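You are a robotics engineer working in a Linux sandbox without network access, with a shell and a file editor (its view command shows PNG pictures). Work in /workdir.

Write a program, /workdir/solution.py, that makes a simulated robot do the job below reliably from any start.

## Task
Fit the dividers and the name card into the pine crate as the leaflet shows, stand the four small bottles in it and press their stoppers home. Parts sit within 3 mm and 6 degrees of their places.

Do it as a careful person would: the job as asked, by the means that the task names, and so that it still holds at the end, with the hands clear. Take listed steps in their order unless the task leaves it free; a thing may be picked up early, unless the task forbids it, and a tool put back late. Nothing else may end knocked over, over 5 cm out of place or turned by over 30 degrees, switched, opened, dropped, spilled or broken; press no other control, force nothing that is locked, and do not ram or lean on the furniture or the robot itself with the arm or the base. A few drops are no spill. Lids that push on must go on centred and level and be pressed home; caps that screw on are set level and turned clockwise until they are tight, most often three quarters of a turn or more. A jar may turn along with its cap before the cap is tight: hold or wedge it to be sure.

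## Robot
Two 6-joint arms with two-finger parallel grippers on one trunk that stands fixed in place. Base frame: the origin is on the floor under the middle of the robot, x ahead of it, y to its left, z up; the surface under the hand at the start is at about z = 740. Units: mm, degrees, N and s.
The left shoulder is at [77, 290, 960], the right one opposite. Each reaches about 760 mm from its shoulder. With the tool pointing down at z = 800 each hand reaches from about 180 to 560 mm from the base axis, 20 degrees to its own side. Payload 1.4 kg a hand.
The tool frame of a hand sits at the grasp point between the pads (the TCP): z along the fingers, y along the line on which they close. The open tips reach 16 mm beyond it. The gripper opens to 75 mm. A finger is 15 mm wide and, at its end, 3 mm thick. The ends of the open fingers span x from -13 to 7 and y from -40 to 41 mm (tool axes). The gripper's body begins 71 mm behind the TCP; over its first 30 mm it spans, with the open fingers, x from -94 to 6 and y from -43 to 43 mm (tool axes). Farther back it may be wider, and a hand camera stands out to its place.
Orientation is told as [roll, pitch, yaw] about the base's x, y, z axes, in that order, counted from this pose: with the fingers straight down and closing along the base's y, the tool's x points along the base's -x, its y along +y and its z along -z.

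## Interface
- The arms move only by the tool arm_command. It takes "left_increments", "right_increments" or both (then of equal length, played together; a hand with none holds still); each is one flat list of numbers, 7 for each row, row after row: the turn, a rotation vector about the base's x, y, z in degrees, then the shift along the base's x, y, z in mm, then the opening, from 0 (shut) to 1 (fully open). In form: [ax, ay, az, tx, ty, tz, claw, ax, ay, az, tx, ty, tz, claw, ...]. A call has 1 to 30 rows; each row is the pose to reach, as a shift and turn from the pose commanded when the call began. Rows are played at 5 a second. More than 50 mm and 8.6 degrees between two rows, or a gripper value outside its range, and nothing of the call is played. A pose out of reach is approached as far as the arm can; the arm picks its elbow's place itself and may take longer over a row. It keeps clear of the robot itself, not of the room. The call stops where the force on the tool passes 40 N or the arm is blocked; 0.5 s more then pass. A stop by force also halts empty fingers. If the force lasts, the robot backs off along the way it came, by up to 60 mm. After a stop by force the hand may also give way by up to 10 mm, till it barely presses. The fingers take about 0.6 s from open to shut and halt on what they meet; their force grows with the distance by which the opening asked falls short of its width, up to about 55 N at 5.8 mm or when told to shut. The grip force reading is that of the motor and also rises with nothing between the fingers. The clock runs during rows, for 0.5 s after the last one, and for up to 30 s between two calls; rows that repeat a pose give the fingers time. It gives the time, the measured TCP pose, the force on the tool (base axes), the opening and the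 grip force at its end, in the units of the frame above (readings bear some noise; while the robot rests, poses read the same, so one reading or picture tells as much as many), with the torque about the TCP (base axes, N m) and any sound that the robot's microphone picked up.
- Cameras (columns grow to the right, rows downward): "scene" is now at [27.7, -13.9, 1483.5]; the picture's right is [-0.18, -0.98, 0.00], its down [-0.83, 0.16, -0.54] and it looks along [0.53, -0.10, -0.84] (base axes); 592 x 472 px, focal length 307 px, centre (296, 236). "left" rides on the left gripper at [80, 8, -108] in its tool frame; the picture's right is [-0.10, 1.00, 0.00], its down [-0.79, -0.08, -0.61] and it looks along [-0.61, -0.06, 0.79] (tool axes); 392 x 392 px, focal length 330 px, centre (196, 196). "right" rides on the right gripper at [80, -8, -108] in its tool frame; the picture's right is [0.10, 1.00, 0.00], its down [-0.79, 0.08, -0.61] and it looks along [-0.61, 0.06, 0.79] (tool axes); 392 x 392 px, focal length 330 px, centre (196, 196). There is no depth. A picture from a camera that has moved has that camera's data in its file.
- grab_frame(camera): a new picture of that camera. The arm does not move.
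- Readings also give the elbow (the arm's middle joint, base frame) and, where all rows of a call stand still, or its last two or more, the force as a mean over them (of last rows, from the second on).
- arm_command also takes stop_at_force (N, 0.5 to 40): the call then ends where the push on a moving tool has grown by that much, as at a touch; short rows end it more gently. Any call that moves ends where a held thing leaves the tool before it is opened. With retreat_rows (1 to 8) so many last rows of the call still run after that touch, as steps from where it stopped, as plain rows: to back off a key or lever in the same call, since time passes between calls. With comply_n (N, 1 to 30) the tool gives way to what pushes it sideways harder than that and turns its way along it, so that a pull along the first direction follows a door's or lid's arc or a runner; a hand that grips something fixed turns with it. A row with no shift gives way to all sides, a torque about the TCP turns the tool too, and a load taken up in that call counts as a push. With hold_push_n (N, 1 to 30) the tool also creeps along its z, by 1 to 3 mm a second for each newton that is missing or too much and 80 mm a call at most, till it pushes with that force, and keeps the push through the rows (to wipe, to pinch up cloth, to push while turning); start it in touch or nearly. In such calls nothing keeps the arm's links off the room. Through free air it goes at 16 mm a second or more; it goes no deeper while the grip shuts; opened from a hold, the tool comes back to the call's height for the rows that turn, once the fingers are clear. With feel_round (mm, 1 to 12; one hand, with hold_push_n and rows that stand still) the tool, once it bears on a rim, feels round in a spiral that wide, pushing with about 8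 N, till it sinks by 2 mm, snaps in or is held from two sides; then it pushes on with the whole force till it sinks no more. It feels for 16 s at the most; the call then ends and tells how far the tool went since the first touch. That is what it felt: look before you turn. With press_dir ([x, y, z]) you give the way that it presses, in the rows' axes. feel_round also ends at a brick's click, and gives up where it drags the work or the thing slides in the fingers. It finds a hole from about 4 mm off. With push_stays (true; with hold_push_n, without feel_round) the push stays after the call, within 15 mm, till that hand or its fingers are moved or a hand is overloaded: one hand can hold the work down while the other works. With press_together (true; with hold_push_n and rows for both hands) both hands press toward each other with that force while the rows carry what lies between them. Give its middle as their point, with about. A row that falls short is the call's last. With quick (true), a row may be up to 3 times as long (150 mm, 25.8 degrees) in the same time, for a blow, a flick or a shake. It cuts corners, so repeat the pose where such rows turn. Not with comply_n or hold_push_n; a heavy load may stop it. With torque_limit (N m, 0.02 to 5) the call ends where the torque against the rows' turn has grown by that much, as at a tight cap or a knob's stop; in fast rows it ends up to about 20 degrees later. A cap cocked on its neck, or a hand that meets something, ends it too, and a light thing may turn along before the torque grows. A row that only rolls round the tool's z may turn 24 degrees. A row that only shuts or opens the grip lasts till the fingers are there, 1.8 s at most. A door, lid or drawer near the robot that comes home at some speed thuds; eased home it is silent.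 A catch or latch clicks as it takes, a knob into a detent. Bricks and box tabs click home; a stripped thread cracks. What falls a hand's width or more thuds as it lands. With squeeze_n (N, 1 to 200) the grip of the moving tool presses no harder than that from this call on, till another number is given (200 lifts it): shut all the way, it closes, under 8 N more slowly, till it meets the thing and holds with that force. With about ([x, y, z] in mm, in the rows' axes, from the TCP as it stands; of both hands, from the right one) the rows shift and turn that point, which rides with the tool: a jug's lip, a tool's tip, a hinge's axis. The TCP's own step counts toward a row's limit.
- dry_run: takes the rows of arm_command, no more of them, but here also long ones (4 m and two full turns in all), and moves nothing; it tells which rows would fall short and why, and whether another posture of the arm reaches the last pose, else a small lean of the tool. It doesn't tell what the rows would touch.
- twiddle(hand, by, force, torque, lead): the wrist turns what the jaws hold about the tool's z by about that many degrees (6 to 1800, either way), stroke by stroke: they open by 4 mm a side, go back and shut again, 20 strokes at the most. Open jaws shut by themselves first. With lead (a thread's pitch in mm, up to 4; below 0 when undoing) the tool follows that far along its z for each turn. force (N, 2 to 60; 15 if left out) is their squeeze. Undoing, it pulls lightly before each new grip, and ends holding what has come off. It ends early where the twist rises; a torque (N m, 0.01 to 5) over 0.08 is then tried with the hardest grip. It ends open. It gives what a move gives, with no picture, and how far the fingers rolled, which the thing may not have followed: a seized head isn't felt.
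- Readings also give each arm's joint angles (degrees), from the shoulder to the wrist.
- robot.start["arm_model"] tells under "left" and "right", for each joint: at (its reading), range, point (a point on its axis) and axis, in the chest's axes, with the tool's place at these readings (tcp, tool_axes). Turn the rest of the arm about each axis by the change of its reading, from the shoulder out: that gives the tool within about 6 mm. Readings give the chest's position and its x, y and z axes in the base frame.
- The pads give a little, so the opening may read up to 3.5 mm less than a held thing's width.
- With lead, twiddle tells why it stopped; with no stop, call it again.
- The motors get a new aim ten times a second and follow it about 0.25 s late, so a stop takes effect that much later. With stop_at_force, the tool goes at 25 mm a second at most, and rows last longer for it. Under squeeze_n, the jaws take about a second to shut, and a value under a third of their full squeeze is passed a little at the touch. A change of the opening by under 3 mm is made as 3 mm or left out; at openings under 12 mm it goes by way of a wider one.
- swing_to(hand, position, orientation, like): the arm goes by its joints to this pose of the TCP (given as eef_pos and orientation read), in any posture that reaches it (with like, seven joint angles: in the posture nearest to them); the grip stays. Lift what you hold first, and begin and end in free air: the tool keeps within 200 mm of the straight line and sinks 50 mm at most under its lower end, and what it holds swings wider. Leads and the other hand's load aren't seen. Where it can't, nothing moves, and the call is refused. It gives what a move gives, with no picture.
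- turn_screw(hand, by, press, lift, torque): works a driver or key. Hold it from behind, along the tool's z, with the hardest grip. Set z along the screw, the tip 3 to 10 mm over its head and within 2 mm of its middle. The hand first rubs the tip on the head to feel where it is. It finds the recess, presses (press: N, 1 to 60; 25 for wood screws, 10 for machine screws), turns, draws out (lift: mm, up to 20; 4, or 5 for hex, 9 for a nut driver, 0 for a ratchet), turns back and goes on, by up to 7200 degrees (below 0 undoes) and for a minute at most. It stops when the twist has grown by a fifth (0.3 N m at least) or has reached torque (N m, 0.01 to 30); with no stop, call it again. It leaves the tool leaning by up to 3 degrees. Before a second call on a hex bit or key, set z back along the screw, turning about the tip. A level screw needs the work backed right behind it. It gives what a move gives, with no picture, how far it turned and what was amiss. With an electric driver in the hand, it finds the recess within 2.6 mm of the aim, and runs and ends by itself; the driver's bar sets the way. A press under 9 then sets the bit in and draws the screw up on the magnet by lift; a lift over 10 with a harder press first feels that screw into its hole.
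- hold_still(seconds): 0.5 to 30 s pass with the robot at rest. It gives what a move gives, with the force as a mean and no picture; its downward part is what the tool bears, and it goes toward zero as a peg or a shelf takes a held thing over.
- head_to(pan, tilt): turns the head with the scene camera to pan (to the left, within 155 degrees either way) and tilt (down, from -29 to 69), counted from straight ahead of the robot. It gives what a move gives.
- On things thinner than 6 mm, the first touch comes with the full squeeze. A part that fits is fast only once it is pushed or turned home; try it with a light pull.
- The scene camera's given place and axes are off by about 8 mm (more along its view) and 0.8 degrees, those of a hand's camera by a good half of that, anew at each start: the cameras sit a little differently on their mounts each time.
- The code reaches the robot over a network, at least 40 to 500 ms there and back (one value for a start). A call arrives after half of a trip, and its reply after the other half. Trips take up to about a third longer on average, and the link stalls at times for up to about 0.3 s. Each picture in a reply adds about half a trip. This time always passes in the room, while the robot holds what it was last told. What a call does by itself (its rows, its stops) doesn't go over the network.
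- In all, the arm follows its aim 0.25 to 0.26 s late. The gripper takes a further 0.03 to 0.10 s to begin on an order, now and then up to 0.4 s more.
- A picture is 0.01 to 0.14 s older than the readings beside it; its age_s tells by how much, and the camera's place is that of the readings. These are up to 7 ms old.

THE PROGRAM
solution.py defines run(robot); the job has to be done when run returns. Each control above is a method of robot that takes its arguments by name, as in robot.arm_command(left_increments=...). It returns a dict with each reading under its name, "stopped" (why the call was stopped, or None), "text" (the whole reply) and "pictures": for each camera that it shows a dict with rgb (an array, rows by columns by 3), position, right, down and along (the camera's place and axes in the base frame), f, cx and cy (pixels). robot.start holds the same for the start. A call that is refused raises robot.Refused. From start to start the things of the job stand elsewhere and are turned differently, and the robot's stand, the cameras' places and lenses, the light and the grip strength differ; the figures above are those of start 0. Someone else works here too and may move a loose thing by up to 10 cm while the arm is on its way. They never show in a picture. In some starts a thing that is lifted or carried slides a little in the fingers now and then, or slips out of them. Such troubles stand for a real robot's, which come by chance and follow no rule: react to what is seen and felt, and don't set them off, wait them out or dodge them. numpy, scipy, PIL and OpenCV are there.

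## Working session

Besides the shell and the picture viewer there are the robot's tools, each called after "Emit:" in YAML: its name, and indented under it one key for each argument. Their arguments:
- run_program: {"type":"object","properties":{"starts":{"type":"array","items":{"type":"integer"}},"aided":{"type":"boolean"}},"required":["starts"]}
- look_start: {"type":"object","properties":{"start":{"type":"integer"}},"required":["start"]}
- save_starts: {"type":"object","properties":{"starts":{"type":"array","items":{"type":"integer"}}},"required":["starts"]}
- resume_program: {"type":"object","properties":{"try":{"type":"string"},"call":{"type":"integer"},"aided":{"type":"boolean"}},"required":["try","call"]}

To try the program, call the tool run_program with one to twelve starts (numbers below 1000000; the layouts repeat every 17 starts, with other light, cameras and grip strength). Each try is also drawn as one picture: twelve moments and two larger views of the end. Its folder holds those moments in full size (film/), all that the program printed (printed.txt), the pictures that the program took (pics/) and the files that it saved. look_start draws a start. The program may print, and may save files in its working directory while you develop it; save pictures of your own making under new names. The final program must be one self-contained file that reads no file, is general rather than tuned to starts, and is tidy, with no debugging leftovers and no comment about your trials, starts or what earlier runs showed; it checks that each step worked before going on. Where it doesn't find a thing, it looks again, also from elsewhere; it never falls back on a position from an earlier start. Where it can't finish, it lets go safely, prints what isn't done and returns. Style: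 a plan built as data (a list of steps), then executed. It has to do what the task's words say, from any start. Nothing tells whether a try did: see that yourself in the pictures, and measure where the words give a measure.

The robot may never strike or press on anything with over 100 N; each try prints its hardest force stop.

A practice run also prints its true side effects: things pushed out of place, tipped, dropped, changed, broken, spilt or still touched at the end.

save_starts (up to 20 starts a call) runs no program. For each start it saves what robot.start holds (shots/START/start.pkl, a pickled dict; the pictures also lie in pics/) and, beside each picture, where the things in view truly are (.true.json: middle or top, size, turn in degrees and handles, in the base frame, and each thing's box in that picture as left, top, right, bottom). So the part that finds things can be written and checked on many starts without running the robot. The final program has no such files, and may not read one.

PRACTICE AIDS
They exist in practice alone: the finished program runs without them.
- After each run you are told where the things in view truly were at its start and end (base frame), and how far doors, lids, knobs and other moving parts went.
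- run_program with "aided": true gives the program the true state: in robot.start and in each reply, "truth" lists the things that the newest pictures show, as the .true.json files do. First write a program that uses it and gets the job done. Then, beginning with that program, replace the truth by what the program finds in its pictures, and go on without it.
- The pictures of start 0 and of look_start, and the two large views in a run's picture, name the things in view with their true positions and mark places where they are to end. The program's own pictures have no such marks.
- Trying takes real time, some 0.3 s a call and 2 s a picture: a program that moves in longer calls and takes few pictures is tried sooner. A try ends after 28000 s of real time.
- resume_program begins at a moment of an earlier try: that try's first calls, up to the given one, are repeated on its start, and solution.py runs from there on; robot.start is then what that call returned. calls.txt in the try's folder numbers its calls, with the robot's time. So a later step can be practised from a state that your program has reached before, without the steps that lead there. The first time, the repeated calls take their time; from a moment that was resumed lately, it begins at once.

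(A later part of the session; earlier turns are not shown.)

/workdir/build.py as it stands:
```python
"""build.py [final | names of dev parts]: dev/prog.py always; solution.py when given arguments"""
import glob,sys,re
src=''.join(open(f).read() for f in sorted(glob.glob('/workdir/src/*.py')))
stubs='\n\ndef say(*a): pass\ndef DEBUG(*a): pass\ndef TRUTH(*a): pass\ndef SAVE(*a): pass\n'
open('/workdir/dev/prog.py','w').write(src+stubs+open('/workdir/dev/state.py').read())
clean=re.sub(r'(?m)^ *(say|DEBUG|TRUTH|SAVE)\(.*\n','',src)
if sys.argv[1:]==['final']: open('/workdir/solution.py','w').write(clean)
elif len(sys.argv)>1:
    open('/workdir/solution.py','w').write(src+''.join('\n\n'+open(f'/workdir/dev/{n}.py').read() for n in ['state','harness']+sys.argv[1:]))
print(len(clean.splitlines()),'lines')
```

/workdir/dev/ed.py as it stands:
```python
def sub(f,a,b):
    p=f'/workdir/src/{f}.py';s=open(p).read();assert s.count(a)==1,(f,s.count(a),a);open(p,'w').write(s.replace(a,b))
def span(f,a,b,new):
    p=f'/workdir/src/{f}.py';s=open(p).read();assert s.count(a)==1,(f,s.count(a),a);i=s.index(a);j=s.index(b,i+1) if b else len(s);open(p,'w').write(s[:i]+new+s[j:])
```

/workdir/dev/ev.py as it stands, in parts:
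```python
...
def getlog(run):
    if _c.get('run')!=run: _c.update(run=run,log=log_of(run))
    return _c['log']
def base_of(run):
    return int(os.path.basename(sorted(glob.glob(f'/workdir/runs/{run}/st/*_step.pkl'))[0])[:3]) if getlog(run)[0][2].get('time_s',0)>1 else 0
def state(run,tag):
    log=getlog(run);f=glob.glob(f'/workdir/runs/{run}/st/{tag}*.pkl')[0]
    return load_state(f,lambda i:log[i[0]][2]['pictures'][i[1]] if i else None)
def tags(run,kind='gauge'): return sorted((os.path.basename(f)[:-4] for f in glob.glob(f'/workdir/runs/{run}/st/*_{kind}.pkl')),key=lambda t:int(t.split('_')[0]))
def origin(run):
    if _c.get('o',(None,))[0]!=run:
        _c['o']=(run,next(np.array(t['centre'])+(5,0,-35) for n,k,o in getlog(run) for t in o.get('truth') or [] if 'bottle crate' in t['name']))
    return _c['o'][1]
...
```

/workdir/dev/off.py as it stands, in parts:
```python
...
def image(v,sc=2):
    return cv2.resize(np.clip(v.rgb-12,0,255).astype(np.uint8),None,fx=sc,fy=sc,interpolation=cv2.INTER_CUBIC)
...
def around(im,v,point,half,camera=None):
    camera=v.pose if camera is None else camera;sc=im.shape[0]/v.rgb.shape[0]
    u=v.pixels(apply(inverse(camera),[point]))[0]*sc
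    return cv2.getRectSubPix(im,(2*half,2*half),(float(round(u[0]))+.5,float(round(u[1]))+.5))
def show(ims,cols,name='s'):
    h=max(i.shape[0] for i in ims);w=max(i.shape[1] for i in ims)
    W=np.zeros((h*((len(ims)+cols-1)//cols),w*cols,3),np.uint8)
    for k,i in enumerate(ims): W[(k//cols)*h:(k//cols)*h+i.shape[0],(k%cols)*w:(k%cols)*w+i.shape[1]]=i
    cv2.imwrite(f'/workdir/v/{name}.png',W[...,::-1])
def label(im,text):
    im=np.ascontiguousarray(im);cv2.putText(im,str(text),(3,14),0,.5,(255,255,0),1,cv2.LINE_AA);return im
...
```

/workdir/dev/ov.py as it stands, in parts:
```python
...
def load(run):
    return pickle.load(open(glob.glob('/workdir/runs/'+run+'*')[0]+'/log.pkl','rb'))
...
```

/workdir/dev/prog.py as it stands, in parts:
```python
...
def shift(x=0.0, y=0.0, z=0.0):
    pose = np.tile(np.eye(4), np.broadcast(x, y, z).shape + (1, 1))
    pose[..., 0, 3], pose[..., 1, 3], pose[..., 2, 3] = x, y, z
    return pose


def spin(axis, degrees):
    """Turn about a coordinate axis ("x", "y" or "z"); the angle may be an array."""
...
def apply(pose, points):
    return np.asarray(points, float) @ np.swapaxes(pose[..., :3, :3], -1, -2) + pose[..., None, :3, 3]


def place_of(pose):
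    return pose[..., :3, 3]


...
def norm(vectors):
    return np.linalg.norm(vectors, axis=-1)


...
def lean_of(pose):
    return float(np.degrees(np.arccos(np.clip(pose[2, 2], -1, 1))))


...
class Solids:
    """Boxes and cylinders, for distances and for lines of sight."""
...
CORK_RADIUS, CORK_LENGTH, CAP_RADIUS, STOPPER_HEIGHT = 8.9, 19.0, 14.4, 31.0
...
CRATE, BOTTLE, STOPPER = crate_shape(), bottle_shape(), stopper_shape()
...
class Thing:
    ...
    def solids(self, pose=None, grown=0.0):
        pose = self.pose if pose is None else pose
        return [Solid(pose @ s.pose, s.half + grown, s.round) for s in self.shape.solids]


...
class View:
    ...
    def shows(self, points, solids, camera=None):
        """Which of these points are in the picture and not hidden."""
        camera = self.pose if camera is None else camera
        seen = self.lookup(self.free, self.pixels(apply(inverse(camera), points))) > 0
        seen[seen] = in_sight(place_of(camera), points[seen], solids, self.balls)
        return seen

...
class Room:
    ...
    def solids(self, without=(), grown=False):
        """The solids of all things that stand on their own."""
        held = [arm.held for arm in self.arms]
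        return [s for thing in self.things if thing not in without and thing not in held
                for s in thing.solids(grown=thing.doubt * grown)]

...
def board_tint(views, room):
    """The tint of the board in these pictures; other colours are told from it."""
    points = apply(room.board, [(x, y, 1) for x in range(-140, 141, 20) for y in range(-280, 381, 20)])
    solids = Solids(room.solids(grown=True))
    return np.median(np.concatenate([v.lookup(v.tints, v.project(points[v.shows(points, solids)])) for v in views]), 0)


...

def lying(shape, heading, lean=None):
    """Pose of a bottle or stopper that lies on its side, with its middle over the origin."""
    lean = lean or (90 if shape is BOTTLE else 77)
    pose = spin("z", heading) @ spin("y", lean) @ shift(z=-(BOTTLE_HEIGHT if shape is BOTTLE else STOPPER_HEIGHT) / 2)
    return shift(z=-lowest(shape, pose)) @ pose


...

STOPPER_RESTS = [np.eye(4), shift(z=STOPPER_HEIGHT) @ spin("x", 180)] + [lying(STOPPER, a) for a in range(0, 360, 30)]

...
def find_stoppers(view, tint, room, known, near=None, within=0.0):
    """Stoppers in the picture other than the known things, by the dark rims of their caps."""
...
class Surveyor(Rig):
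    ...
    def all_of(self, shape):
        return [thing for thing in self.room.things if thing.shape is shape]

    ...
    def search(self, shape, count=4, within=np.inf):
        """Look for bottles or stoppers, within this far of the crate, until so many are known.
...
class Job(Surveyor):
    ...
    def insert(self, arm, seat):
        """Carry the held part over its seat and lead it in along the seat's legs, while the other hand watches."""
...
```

View /workdir/v/s.png

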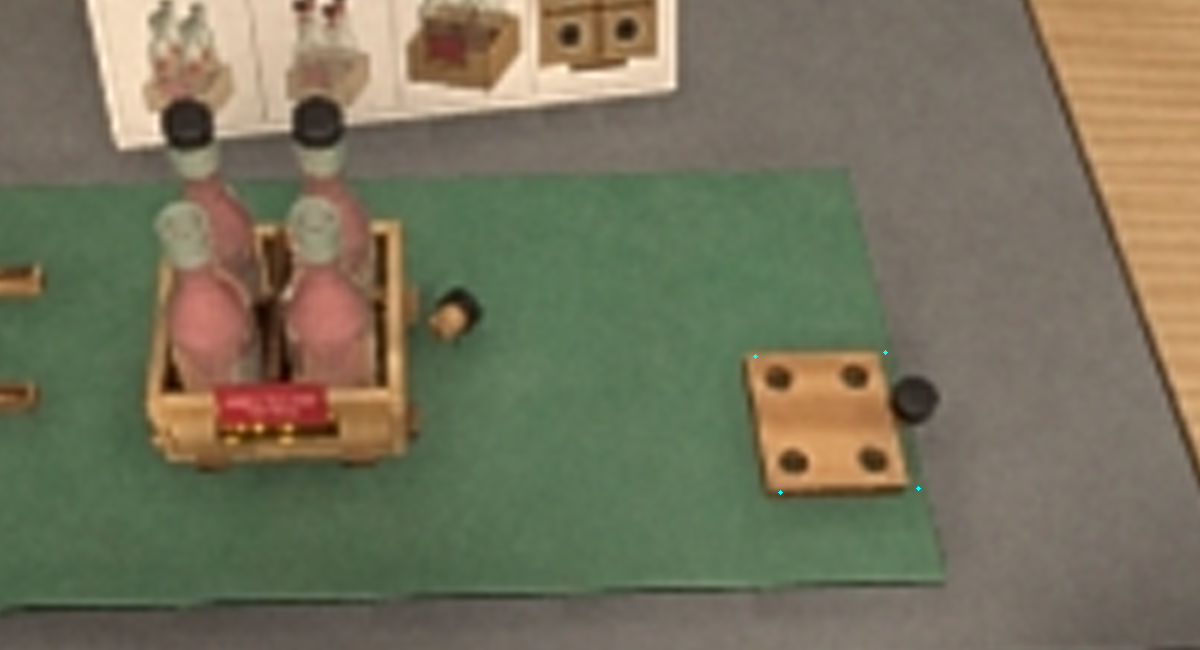

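```bash
cd /workdir/dev; cat > t43.py <<'E'
"""t43 run from to : hand surveys that should show a loose stopper"""
from ev import *
run,a,b=sys.argv[1],int(sys.argv[2]),int(sys.argv[3]);log=getlog(run);ims=[]
for tag in tags(run,'survey'):
    n=int(tag.split('_')[0])
    if not a<=n<=b: continue
    job,view,shapes=state(run,tag)
    if STOPPER not in shapes: continue
    for t in log[n-base_of(run)][2]['truth']:
        if 'stopper' in t['name'] and t['centre'][2]<800:
            c=apply(job.crate.pose,[np.array(t['centre'])-origin(run)])[0]
            if any(norm(s.middle-c)<12 for s in job.all_of(STOPPER)): continue
            tint=view.arm.tint if view.arm else board_tint([view],job.room)
            f=find_stoppers(view,tint,job.room,job.room.things)
            f=[(round(lean_of(x.pose)),round(x.score,2)) for x in f if norm(apply(x.pose,[(0,0,15)])[0]-c)<18]
            print(n,view.arm and view.arm.side,c.round(),t['tilt'],t.get('yaw'),round(norm(place_of(view.pose)-c)),f)
            ims.append(label(around(image(view,3),view,c,90),n))
show(ims[:40],8)
E
python3 t43.py 012_start94 600 830
```

```text
601 right [ 473. -154.  764.] 93 -17.0 220 []
603 right [ 473. -154.  764.] 93 -17.0 399 []
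606 None [ 473. -154.  764.] 93 -17.0 850 []
607 None [ 473. -154.  764.] 93 -17.0 850 []
609 left [ 473. -154.  764.] 93 -17.0 364 []
611 right [ 473. -154.  764.] 93 -17.0 275 []
613 left [ 473. -154.  764.] 93 -17.0 512 []
615 right [ 473. -154.  764.] 93 -17.0 321 []
617 right [ 473. -154.  764.] 93 -17.0 244 []
619 left [ 473. -154.  764.] 93 -17.0 665 []
621 right [ 473. -154.  764.] 93 -17.0 259 [(79, np.float64(0.65))]
623 right [ 473. -154.  764.] 93 -17.0 307 [(80, np.float64(0.65))]
626 right [ 473. -154.  764.] 93 -17.0 409 []
628 right [ 473. -154.  764.] 93 -17.0 338 []
630 left [ 473. -154.  764.] 93 -17.0 375 []
632 right [ 473. -154.  764.] 93 -17.0 312 []
634 right [ 473. -154.  764.] 93 -17.0 267 []
637 right [ 473. -154.  764.] 93 -17.0 209 []
641 None [ 473. -154.  764.] 93 -17.0 850 []
642 None [ 473. -154.  764.] 93 -17.0 850 []
644 left [ 473. -154.  764.] 93 -17.0 449 []
646 right [ 473. -154.  764.] 93 -17.0 229 []
648 left [ 473. -154.  764.] 93 -17.0 588 []
650 right [ 473. -154.  764.] 93 -17.0 256 []
652 right [ 473. -154.  764.] 93 -17.0 532 []
654 right [ 473. -154.  764.] 93 -17.0 226 []
656 right [ 473. -154.  764.] 93 -17.0 262 []
659 right [ 473. -154.  764.] 93 -17.0 402 []
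661 right [ 473. -154.  764.] 93 -17.0 309 []
663 right [ 473. -154.  764.] 93 -17.0 326 []
665 right [ 473. -154.  764.] 93 -17.0 289 []
667 right [ 473. -154.  764.] 93 -17.0 365 []
669 left [ 473. -154.  764.] 93 -17.0 459 []
671 right [ 473. -154.  764.] 93 -17.0 348 []
675 None [ 473. -154.  764.] 93 -17.0 850 []
676 None [ 473. -154.  764.] 93 -17.0 850 []
678 left [ 473. -154.  764.] 93 -17.0 393 []
680 right [ 473. -154.  764.] 93 -17.0 214 []
682 left [ 473. -154.  764.] 93 -17.0 495 []
684 right [ 473. -154.  764.] 93 -17.0 297 []
686 left [ 473. -154.  764.] 93 -17.0 756 []
688 right [ 473. -154.  764.] 93 -17.0 244 []
690 right [ 473. -154.  764.] 93 -17.0 460 []
692 right [ 473. -154.  764.] 93 -17.0 251 []
694 right [ 473. -154.  764.] 93 -17.0 390 []
697 right [ 473. -154.  764.] 93 -17.0 512 []
699 right [ 473. -154.  764.] 93 -17.0 447 []
701 right [ 473. -154.  764.] 93 -17.0 310 []
703 left [ 473. -154.  764.] 93 -17.0 433 []
705 right [ 473. -154.  764.] 93 -17.0 211 []
709 None [ 473. -154.  764.] 93 -17.0 850 []
710 None [ 473. -154.  764.] 93 -17.0 850 []
712 left [ 473. -154.  764.] 93 -17.0 396 []
714 right [ 473. -154.  764.] 93 -17.0 210 []
716 right [ 473. -154.  764.] 93 -17.0 303 []
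718 left [ 473. -154.  764.] 93 -17.0 782 []
720 right [ 473. -154.  764.] 93 -17.0 305 []
722 right [ 473. -154.  764.] 93 -17.0 265 []
725 right [ 473. -154.  764.] 93 -17.0 404 []
727 right [ 473. -154.  764.] 93 -17.0 276 []
729 right [ 473. -154.  764.] 93 -17.0 450 []
731 right [ 473. -154.  764.] 93 -17.0 322 []
733 right [ 473. -154.  764.] 93 -17.0 245 []
735 left [ 473. -154.  764.] 93 -17.0 415 []
737 left [ 473. -154.  764.] 93 -17.0 518 []
740 right [ 473. -154.  764.] 93 -17.0 261 []
743 None [ 473. -154.  764.] 93 -17.0 850 []
744 None [ 473. -154.  764.] 93 -17.0 850 []
746 left [ 473. -154.  764.] 93 -17.0 375 []
748 right [ 473. -154.  764.] 93 -17.0 224 []
750 right [ 473. -154.  764.] 93 -17.0 390 []
752 right [ 473. -154.  764.] 93 -17.0 258 []
754 left [ 473. -154.  764.] 93 -17.0 586 []
756 right [ 473. -154.  764.] 93 -17.0 230 [(80, np.float64(0.6))]
758 left [ 473. -154.  764.] 93 -17.0 470 []
760 right [ 473. -154.  764.] 93 -17.0 305 []
762 right [ 473. -154.  764.] 93 -17.0 509 []
764 right [ 473. -154.  764.] 93 -17.0 571 []
766 left [ 473. -154.  764.] 93 -17.0 366 []
768 right [ 473. -154.  764.] 93 -17.0 473 []
770 right [ 473. -154.  764.] 93 -17.0 248 []
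773 left [ 473. -154.  764.] 93 -17.0 372 []
777 None [ 473. -154.  764.] 93 -17.0 850 []
778 None [ 473. -154.  764.] 93 -17.0 850 []
780 left [ 473. -154.  764.] 93 -17.0 370 []
782 right [ 473. -154.  764.] 93 -17.0 215 []
784 left [ 473. -154.  764.] 93 -17.0 673 []
786 right [ 473. -154.  764.] 93 -17.0 225 []
788 left [ 473. -154.  764.] 93 -17.0 517 []
790 right [ 473. -154.  764.] 93 -17.0 235 []
792 right [ 473. -154.  764.] 93 -17.0 462 []
794 right [ 473. -154.  764.] 93 -17.0 417 []
796 right [ 473. -154.  764.] 93 -17.0 519 []
798 left [ 473. -154.  764.] 93 -17.0 487 []
800 right [ 473. -154.  764.] 93 -17.0 268 []
802 right [ 473. -154.  764.] 93 -17.0 399 []
804 left [ 473. -154.  764.] 93 -17.0 444 []
806 right [ 473. -154.  764.] 93 -17.0 368 []
810 None [ 473. -154.  764.] 93 -17.0 850 []
811 None [ 473. -154.  764.] 93 -17.0 850 []
813 left [ 473. -154.  764.] 93 -17.0 480 []
815 right [ 473. -154.  764.] 93 -17.0 219 []
817 right [ 473. -154.  764.] 93 -17.0 274 [(82, np.float64(0.61))]
819 right [ 473. -154.  764.] 93 -17.0 507 []
822 right [ 473. -154.  764.] 93 -17.0 252 []
825 right [ 473. -154.  764.] 93 -17.0 273 []
827 right [ 473. -154.  764.] 93 -17.0 456 []
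829 right [ 473. -154.  764.] 93 -17.0 334 []
```

View /workdir/v/s.png

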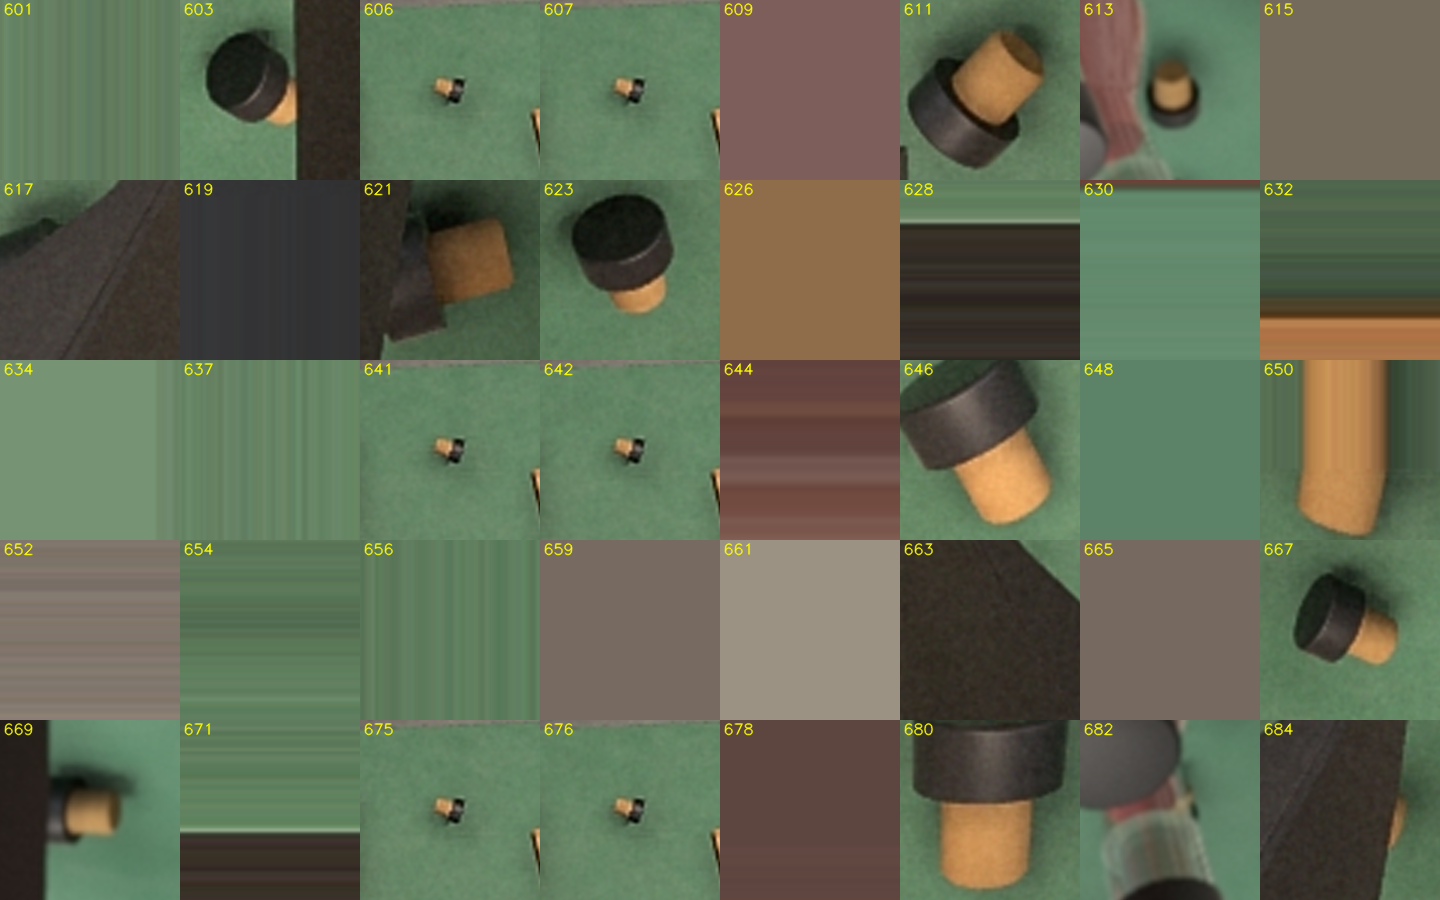

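```bash
cd /workdir/dev; cat ../src/b_shapes.py | sed -n 95,168p; sed -n 1,204p ../src/d_vision.py
```

```text
    balls = [(0, y, z, 4) for y in np.linspace(3 - length / 2, length / 2 - 3, 9) for z in np.linspace(4, height - 4, 4)]
    return Shape([solid], box_edges(solid, crease=True, pitch=4.0), balls=np.array(balls))


def bottle_shape():
    """Origin in the middle of the base. The pink filling and the collar are what shows."""
    solids = [cylinder(25.5, 0, 108), cylinder(22, 108, 120), cylinder(17.5, 120, 133),
              cylinder(12.3, 133, 168), cylinder(COLLAR_RADIUS, 168, BOTTLE_HEIGHT)]
    edges = [ring(COLLAR_RADIUS, BOTTLE_HEIGHT, 1, crease=True), ring(9.4, BOTTLE_HEIGHT, 1, -1),
             ring(COLLAR_RADIUS, 168, -1), ring(9.7, 152.1, 1, tone=RED, count=20),
             ring(23, 105, 1, slope=2.5, tone=RED), ring(23, 4, -1, tone=RED)]
    flanks = [((23.1, 7), (23.1, 22), 7, RED), ((23.1, 78), (23.1, 100), 10, RED), ((22.65, 107), (10.75, 137), 12, RED),
              ((9.8, 141), (9.8, 150), 4, RED), ((COLLAR_RADIUS, 170), (COLLAR_RADIUS, 188), 7, ANY)]
    balls = [(0, 0, z, 26) for z in (26, 48, 70, 92, 108)] + [(0, 0, 135, 18), (0, 0, 158, 14), (0, 0, 178, 16)]
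    balls += [(*19.5 * spin("z", a)[:2, 0], 6, 6) for a in range(0, 360, 45)]
    return Shape(solids, edges, flanks, np.array(balls), glass=True)


def stopper_shape():
    """Origin in the middle of the cork's end."""
    solids = [cylinder(CORK_RADIUS, 0, CORK_LENGTH), cylinder(CAP_RADIUS, CORK_LENGTH, STOPPER_HEIGHT)]
    edges = [ring(CAP_RADIUS - 0.3, STOPPER_HEIGHT, 1, crease=True, tone=DARK), ring(CAP_RADIUS, CORK_LENGTH, -1, tone=DARK),
             ring(CORK_RADIUS - 1.8, 0, -1, tone=RED, count=20)]
    flanks = [((CAP_RADIUS, CORK_LENGTH + 2), (CAP_RADIUS, STOPPER_HEIGHT - 2), 5, DARK),
              ((CORK_RADIUS, 3), (CORK_RADIUS, CORK_LENGTH - 2), 6, RED)]
    return Shape(solids, edges, flanks, np.array([(0, 0, 9, 9.5), (0, 0, 24, 15.5)]))


class Fingers:
    """The outline of the two fingers as their own camera sees them, in the tool frame."""

    opaque = []
    CORNERS = np.array([[-52.1, 2.34, -36.9], [-26.0, 0.59, -7.6], [-17.5, 0.05, 1.85], [-4.95, 0.0, 15.5],
                        [5.1, 0.12, 16.0], [5.95, 2.63, 16.0], [6.1, 7.5, -11.7], [6.4, 22.45, -48.0]])

    def __init__(self, opening):
        self.sides = [(self.CORNERS + opening / 2 * Y) * (1, s, 1) for s in (1, -1)]

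    def outline(self, eye):
        points, along, outward = [], [], []
        for sign, corners in zip((1, -1), self.sides):
            for start, end, count in zip(corners, corners[1:], (14, 6, 6, 2, 2, 12, 14)):
                points += [start + (end - start) * (k + 0.5) / count for k in range(count)]
                along += [unit(end - start)] * count
                outward += [sign * np.cross(end - start, start - eye)] * count
        count = len(points)
        return Outline(np.array(points), np.array(along), np.array(outward), np.ones(count, bool), np.full(count, DARK))


CRATE, BOTTLE, STOPPER = crate_shape(), bottle_shape(), stopper_shape()
NAMES = {BOTTLE: "bottle", STOPPER: "stopper"}  # the round parts, which may stand anywhere
LONG_DIVIDER = plate_shape(132, 5, DIVIDER_HEIGHT)
SHORT_DIVIDER = plate_shape(114, 5, DIVIDER_HEIGHT)
CARD = plate_shape(64, 3, 52)
FOUR_BOTTLES = Shape([box(-56, 56, -60, 60, 0, 115), box(-44, 44, -48, 48, 0, BOTTLE_HEIGHT + 12)])
BOARD_SOLID = box(-160, 160, -400, 400, TABLE_Z - BOARD_Z, 0)
BOARD = Shape([BOARD_SOLID], box_edges(BOARD_SOLID, tone=GREEN, pitch=12.0))


class Thing:
    """A part and where it is thought to be; doubt is how far off that may be."""

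    def __init__(self, name, shape, pose, doubt=0.0):
        self.name, self.shape, self.pose, self.doubt = name, shape, pose, doubt
        self.seat = self.grasp = None  # the name of the seat that it is in or over, and how it was last gripped
        self.origin, self.moves, self.snapped = pose, 0, False  # origin: where it last stood loose

    @property
    def middle(self):
        return apply(self.pose, [(0, 0, self.shape.height / 2)])[0]

    def solids(self, pose=None, grown=0.0):
        pose = self.pose if pose is None else pose
        return [Solid(pose @ s.pose, s.half + grown, s.round) for s in self.shape.solids]


# ------------------------------------------------------------------------------ vision

def camera_pose(picture):
    pose = shift(*picture["position"])
    pose[:3, :3] = Rotation.from_matrix(np.c_[picture["right"], picture["down"], picture["along"]]).as_matrix()
    return pose


class View:
    """A picture, its camera's pose, and what of the robot stands in its way."""

    def __init__(self, picture, pose, balls=None, arm=None):
        self.picture, self.rgb = picture, picture["rgb"].astype(np.float32) + 12
        red, green, blue = np.moveaxis(np.log(cv2.GaussianBlur(self.rgb, (0, 0), 0.6)), -1, 0)
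        self.tints = np.dstack([red - green, blue - green, (red + green + blue) / 3])
        self.focal, self.centre = picture["f"], np.array([picture["cx"], picture["cy"]])
        self.pose, self.arm = pose, arm
        self.balls = balls or (np.zeros((0, 3)), np.zeros(0))
        self.free = np.pad(np.ones(np.subtract(self.rgb.shape[:2], 8), np.uint8), 4)
        if arm:
            self.angles, self.opening = arm.angles, arm.opening

    def grain(self):
        """For each pixel the direction across its edge, as a vector of twice the angle that is long on clear edges."""
        down, right = np.gradient(np.log(cv2.GaussianBlur(self.rgb, (0, 0), 0.9)), axis=(0, 1))
        strength = dot(right, right) + dot(down, down) + 0.025 ** 2
        return np.dstack([dot(right, right) - dot(down, down), 2 * dot(right, down)]) / strength[..., None]

    def mask_fingers(self):
        to_camera = inverse(self.arm.mount)
        self.free[4:-4, 4:-4] = 1
        for corners in Fingers(self.opening).sides:
            outline = self.pixels(apply(to_camera, np.r_[corners, [corners[-1] * (1, 1.2, 1.3)]])).astype(np.int32)
            cv2.fillPoly(self.free, [outline], 0)
            cv2.polylines(self.free, [outline], True, 0, 7)
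        self.free[int(self.pixels(apply(to_camera, [(7, 0, -56)]))[0, 1]):] = 0

    def pixels(self, points):
        """Picture coordinates of points given in the camera's frame."""
        return points[..., :2] / np.maximum(points[..., 2:], 1.0) * self.focal + self.centre

    def project(self, points):
        return self.pixels(apply(inverse(self.pose), points.reshape(-1, 3))).reshape(points.shape[:-1] + (2,))

    def cover(self, solids):
        """The pixels that these solids cover."""
        covered = np.zeros(self.free.shape, np.uint8)
        for pose, half, is_round in solids:
            ring_points = spin("z", np.arange(0, 360, 30))[:, :2, 0] if is_round else itertools.product((1, -1), repeat=2)
            corners = apply(inverse(self.pose) @ pose, np.array([(*p, z) for p in ring_points for z in (1, -1)]) * half)
            if corners[:, 2].min() > 20:
                cv2.fillConvexPoly(covered, cv2.convexHull(self.pixels(corners).astype(np.int32)), 1)
        return covered > 0

    def lookup(self, image, pixels):
        column, row = (np.clip(np.nan_to_num(pixels[..., k]), 0, image.shape[1 - k] - 1).astype(int) for k in (0, 1))
        return image[row, column]

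    def shows(self, points, solids, camera=None):
        """Which of these points are in the picture and not hidden."""
        camera = self.pose if camera is None else camera
        seen = self.lookup(self.free, self.pixels(apply(inverse(camera), points))) > 0
        seen[seen] = in_sight(place_of(camera), points[seen], solids, self.balls)
        return seen

    def edges(self, pixels, normals, tones, reach):
        """Offsets and strengths of the edges that cross each normal within reach."""
        steps = np.arange(-reach - 3, reach + 3.01, 0.5)
        sideways = np.arange(-2, 3)[:, None] * (normals[:, None, None, ::-1] * (-1, 1))
        grid = (pixels[:, None, None] + steps[:, None, None] * normals[:, None, None] + sideways - 0.5).astype(np.float32)
        colours = cv2.remap(self.rgb, grid.reshape(len(pixels), -1, 2), None, cv2.INTER_LINEAR,
                            borderMode=cv2.BORDER_REPLICATE).reshape(len(pixels), len(steps), 5, 3).mean(2)
        slope = 2 * gaussian_filter1d(colours, 1.6, axis=1, order=1)
        level = gaussian_filter1d(colours, 4.0, axis=1)
        toned = -dot(slope / level, TONES[tones][:, None])
        size = norm(slope) / colours.mean((1, 2))[:, None]
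        size = np.where((tones == ANY)[:, None], size, toned if reach > 4 else size * (toned > -0.3 * size))
        before, here, after = size[:, :-2], size[:, 1:-1], size[:, 2:]
        peak = (here > before) & (here >= after) & (here > 0.035) & (abs(steps[1:-1]) <= reach)
        offsets = steps[1:-1] + 0.25 * (before - after) / np.minimum(before - 2 * here + after, -1e-9)
        strengths = np.where(peak, here, 0)
        return offsets, np.where(strengths > 0.35 * strengths.max(1, keepdims=True), strengths, 0)


def in_sight(eye, points, solids, balls):
    centres, radii = balls
    ray = unit(points - eye)
    along = np.clip(ray @ (centres - eye).T, 0, norm(points - eye)[:, None])
    behind_robot = (norm(eye + along[..., None] * ray[:, None] - centres) < radii).any(1)
    return ~behind_robot & ~solids.hide(eye, points)


Term = namedtuple("Term", "view shape poses screens")  # poses(x) gives the camera's and the shape's pose
Fit = namedtuple("Fit", "x covariance support count")


class Match:
    """The edges of one picture that lie near one shape's outline."""

    def __init__(self, term, x, reach):
        self.term = view, shape, poses, screens = term
        camera, pose = poses(x)
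        to_camera = inverse(camera) @ pose
        eye = place_of(inverse(to_camera))
        outline = shape.outline(eye)
        pixels_per_mm = view.focal / np.median(norm(outline.points - eye))
        self.reach = float(np.clip(reach * pixels_per_mm, 2, 45))
        solids = Solids(screens + [Solid(pose @ s.pose, s.half, s.round) for s in shape.opaque])
        keep = view.shows(apply(pose, outline.points + 0.3 * unit(outline.outward)), solids, camera)
        keep &= outline.rim | (pixels_per_mm > 0.5)
        if self.reach > 6 and (outline.tone[keep] != ANY).sum() > 15:
            keep &= outline.tone != ANY
        self.points, self.tones = outline.points[keep], outline.tone[keep]
        self.pixels, ahead, outside = (view.pixels(apply(to_camera, self.points + 0.2 * unit(step)))
                                       for step in (0 * self.points, outline.along[keep], outline.outward[keep]))
        normals = unit(ahead - self.pixels)[:, ::-1] * (-1, 1)
        self.normals = normals * np.where(dot(normals, outside - self.pixels) < 0, -1, 1)[:, None]
        if keep.any():
            self.offsets, self.strengths = view.edges(self.pixels, self.normals, self.tones, self.reach)
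        else:
            self.offsets = self.strengths = np.zeros((0, 1))

    def position(self, x):
        camera, pose = self.term.poses(x)
        return dot(self.term.view.pixels(apply(inverse(camera) @ pose, self.points)) - self.pixels, self.normals)

    def misfit(self, position, scale):
        """Distance to the best edge for each sample, and whether it has one."""
        gaps = self.offsets - position[:, None]
        best = np.argmax(self.strengths / (1 + (gaps / scale) ** 2), 1)[:, None]
        return np.take_along_axis(gaps, best, 1)[:, 0], np.take_along_axis(self.strengths, best, 1)[:, 0] > 0


def fit(terms, spread, reach, start=None):
    """Find the parameters (zero, give or take spread) that lay the outlines on the pictures' edges.

    The search begins reach mm wide and narrows. Support is, for each term, the share of the
    visible outline that ends on an edge.
    """
    prior = np.diag(1 / np.square(np.asarray(spread, float)))
    x = np.zeros(len(prior)) if start is None else np.array(start, float)
    reaches = [reach * 0.55 ** k for k in range(12) if reach * 0.55 ** k > 1.5] + [1.2, 0.8]
    for reach in reaches:
        matches = [Match(term, x, reach) for term in terms]
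        origin, bases = x, [m.position(x) for m in matches]
        slopes = [np.array([m.position(x + step) - base for step in 0.01 * np.eye(len(x))]).T / 0.01
                  for m, base in zip(matches, bases)]
        for share in (0.6, 0.4, 0.28, 0.22, 0.22):
            information, pull, hits = prior.copy(), -prior @ x, []
            for m, base, slope in zip(matches, bases, slopes):
                scale = share * m.reach
                gap, found = m.misfit(base + slope @ (x - origin), scale)
                weight = found / (1 + (gap / scale) ** 2) ** 2 / (3 * scale ** 2)
                information += slope.T @ (slope * weight[:, None])
                pull += slope.T @ (weight * gap)
                hits.append(found & (abs(gap) < 1.0))
            x = x + np.linalg.solve(information, pull)
    return Fit(x, np.linalg.inv(information), [h.sum() / max(len(h), 1) for h in hits], [int(h.sum()) for h in hits])


def slide(term, spread, reach):
    """Parameters that shift the whole outline, by up to reach pixels, to where it parts two tones best."""
    view, x = term.view, np.zeros(len(spread))
    match = Match(term, x, 30)
    if len(match.points) < 10:
        return x
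    steps = np.arange(-reach, reach + 1, 2.5)
    shifts = np.stack(np.meshgrid(steps, steps), -1).reshape(-1, 1, 2)
    logs = np.log(cv2.GaussianBlur(view.rgb, (0, 0), 2))
    inner, outer = (match.pixels + shifts + step * match.normals for step in (-4, 4))
    contrast = dot(view.lookup(logs, inner) - view.lookup(logs, outer), TONES[match.tones]).clip(-0.3, 0.6)
    best = shifts[np.argmax((contrast * view.lookup(view.free, inner) * view.lookup(view.free, outer)).mean(1)), 0]
    slope = np.array([match.position(step) - match.position(x) for step in 0.01 * np.diag(spread)]).T / 0.01
    return np.linalg.solve(slope.T @ slope + 30 * np.eye(len(x)), slope.T @ match.normals @ best) * spread


def snap(terms, spread, reach):
    """Parameters that shift each outline, by up to reach mm, to where the picture's edges run along it."""
    x = np.zeros(len(spread))
    information, pull = np.eye(len(x)), np.zeros(len(x))
    for term in terms:
        view, match = term.view, Match(term, x, 0)
        if len(match.points) < 10:
            continue
        camera, pose = term.poses(x)
        pixels = min(reach * view.focal / np.median(norm(apply(inverse(camera) @ pose, match.points))), 45)
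        steps = np.arange(-int(pixels), int(pixels) + 1.0)
        shifts = np.stack(np.meshgrid(steps, steps), -1).reshape(-1, 2)
        doubled = np.c_[match.normals[:, 0] ** 2 - match.normals[:, 1] ** 2, 2 * match.normals.prod(1)]
        scores = dot(view.lookup(view.grain, match.pixels + shifts[:, None]), doubled).mean(1)
        best = np.argmax(scores * (1 - 0.15 * norm(shifts) / pixels))
        slope = np.array([match.position(step) - match.position(x) for step in 0.01 * np.diag(spread)]).T / 0.01
        information += max(scores[best], 0) ** 2 * slope.T @ slope
        pull += max(scores[best], 0) ** 2 * slope.T @ match.normals @ shifts[best]
    return np.linalg.solve(information, pull) * spread


def refine(view, shape, pose, spread, reach, screens):
    """The pose of one shape that fits one picture best, with the fit."""
    result = fit([Term(view, shape, lambda x: (view.pose, moved(pose, x)), screens)], spread, reach)
    return moved(pose, result.x), result
```

```bash
cd /workdir/dev; cat > t44.py <<'E'
"""collect stopper survey cases -> /tmp/stop_cases.pkl"""
from ev import *
from collections import Counter
cases=[];tilts=Counter()
for d in sorted(glob.glob('/workdir/runs/01[012]*')):
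    run=os.path.basename(d);log=getlog(run);base=base_of(run)
    for o in log:
        for t in o[2].get('truth') or []:
            if 'stopper' in t['name'] and 'centre' in t and t['centre'][2]<775 and t['tilt']>10: tilts[run,round(t['tilt']),round(t['centre'][2])]+=1
    k=0
    for tag in tags(run,'survey'):
        n=int(tag.split('_')[0])
        try: job,view,shapes=state(run,tag)
        except Exception as e: continue
        if STOPPER not in shapes: continue
        T=[(apply(job.crate.pose,[np.array(t['centre'])-origin(run)])[0],t['tilt']) for t in log[n-base][2]['truth'] if 'stopper' in t['name'] and 'centre' in t and t['centre'][2]<800]
        cases.append((run,tag,view.arm is not None,T))
pickle.dump(cases,open('/tmp/stop_cases.pkl','wb'))
print(len(cases),sum(c[2] for c in cases))
print([k for k,v in tilts.items() if v>2])
E
python3 t44.py
```

```text
514 321
[('010_start51', 180, 764), ('010_start51', 93, 764), ('010_start55', 77, 753), ('010_start55', 76, 753), ('010_start55', 75, 753), ('010_start55', 74, 753), ('010_start57', 180, 755), ('010_start57', 180, 756), ('010_start57', 93, 763), ('011_start68', 93, 764), ('011_start68', 71, 762), ('011_start72', 77, 753), ('011_start72', 76, 753), ('011_start72', 75, 753), ('011_start72', 74, 753), ('011_start72', 71, 762), ('011_start74', 180, 755), ('011_start74', 71, 762), ('012_start92', 93, 764), ('012_start94', 93, 764), ('012_start98', 71, 762)]
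```

```bash
cd /workdir/dev; cat > t45.py <<'E'
"""stopper finder over the collected cases: t45.py hand|head [every] [odd]"""
from ev import *
from collections import Counter
from multiprocessing import Pool
cases=pickle.load(open('/tmp/stop_cases.pkl','rb'));hand=sys.argv[1]=='hand';every=int(sys.argv[2]) if len(sys.argv)>2 else 1
def kind(t): return 'up' if t<20 else 'lying' if t<150 else 'inverted'
def work(group):
    out=[]
    for run,tag,h,T in group:
        job,view,shapes=state(run,tag);room=job.room
        known=[t for t in room.things if t.shape is not STOPPER or t.seat]
        S=Solids([s for t in known for s in t.solids()])
        tint=view.arm.tint if view.arm else board_tint([view],room)
        t0=time.time();F=find_stoppers(view,tint,room,known);dt=time.time()-t0
        used=set();res=[]
        for c,tilt in T:
            near=[k for k,f in enumerate(F) if norm(apply(f.pose,[(0,0,15)])[0]-c)<22];used|=set(near)
            vis=view.shows(c+np.array([(x,y,8) for x in (-14,14) for y in (-14,14)]),S).all() and (not h or norm(place_of(view.pose)-c)<400)
            if vis: res.append((run,tag,kind(tilt),tilt,c,[(round(lean_of(F[k].pose)),round(F[k].score,2),round(apply(F[k].pose,[(0,0,15.5)])[0][2]-c[2],1)) for k in near[:1]]))
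        res+=[(run,tag,'false',0,place_of(f.pose),[(round(lean_of(f.pose)),round(f.score,2),0)]) for k,f in enumerate(F) if k not in used]
        out.append((res,dt))
    return out
if __name__=='__main__':
    sel=[c for c in cases if c[2]==hand]
    sel=[c for k,c in enumerate(sel) if k%every==0 or len(sys.argv)>3 and any(t>20 for _,t in c[3]) and (hand or k%3==0)]
    groups=[list(g) for _,g in itertools.groupby(sel,key=lambda c:c[0])]
    with Pool(2) as p: R=[x for g in p.map(work,groups,1) for x in g]
    rows=[r for res,_ in R for r in res];pickle.dump(rows,open('/tmp/stop_rows.pkl','wb'))
    print(len(sel),'cases, mean s',np.mean([d for _,d in R]).round(1))
    sure=0.7 if hand else 0.85
    for k in ('up','lying','inverted','false'):
        rr=[r for r in rows if r[2]==k]
        print(k,len(rr),Counter('none' if not r[5] else ('sure' if r[5][0][1]>sure else 'doubt')+('' if k=='false' or abs(r[5][0][0]-r[3])<12 else '-wrongpose')+('-z' if abs(r[5][0][2])>5 else '') for r in rr))
E
OMP_NUM_THREADS=1 python3 t45.py hand 6 odd; OMP_NUM_THREADS=1 python3 t45.py head 4 odd
```

```text
210 cases, mean s 1.0
up 13 Counter({'sure': 13})
lying 24 Counter({'none': 15, 'sure': 3, 'doubt-wrongpose': 3, 'doubt': 3})
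inverted 3 Counter({'sure': 3})
false 10 Counter({'doubt': 9, 'sure': 1})
66 cases, mean s 0.6
up 164 Counter({'sure': 155, 'none': 6, 'sure-z': 3})
lying 24 Counter({'none': 18, 'sure-wrongpose': 6})
inverted 6 Counter({'none': 4, 'doubt-wrongpose': 2})
false 134 Counter({'doubt': 133, 'sure': 1})
```

```bash
cd /workdir; python3 - <<'E'
import sys;sys.path.insert(0,'dev')
from ed import *
sub('e2_finding','''def lying(shape, heading, lean=None):
    """Pose of a bottle or stopper that lies on its side, with its middle over the origin."""
    lean = lean or (90 if shape is BOTTLE else 77)
''','''def lying(shape, heading, lean=90):
    """Pose of a bottle or stopper that lies on its side, with its middle over the origin."""
''')
sub('e2_finding','''STOPPER_RESTS = [np.eye(4), shift(z=STOPPER_HEIGHT) @ spin("x", 180)] + [lying(STOPPER, a) for a in range(0, 360, 30)]''',
'''# A stopper stands on either end, or lies on the edges of cap and cork, or on the side of its cap
STOPPER_RESTS = ([np.eye(4), shift(z=STOPPER_HEIGHT) @ spin("x", 180)]
                 + [lying(STOPPER, heading, lean) for lean in (73, 93) for heading in range(0, 360, 30)])''')
E
python3 build.py; cd dev; OMP_NUM_THREADS=1 python3 t45.py hand 1000 odd; cat > t46.py <<'E'
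from ev import *
rows=pickle.load(open('/tmp/stop_rows.pkl','rb'));ims=[]
for run,tag,k,tilt,c,f in rows:
    if re.search(sys.argv[1],k) and (len(sys.argv)<3 or eval(sys.argv[2])):
        job,view,shapes=state(run,tag)
        ims.append(label(around(image(view,2 if view.arm else 6),view,c+(0,0,15*(k=='false')),75),f'{run[-2:]}/{tag[:3]} {tilt:.0f} '+(f'{f[0][0]} {f[0][1]:.2f}' if f else '-')))
show(ims[:50],10)
E
python3 t46.py 'lying|false'
```

```text
2063 lines
188 cases, mean s 1.8
up 9 Counter({'sure': 9})
lying 24 Counter({'sure': 22, 'none': 1, 'doubt': 1})
inverted 3 Counter({'sure': 3})
false 6 Counter({'doubt': 6})
```

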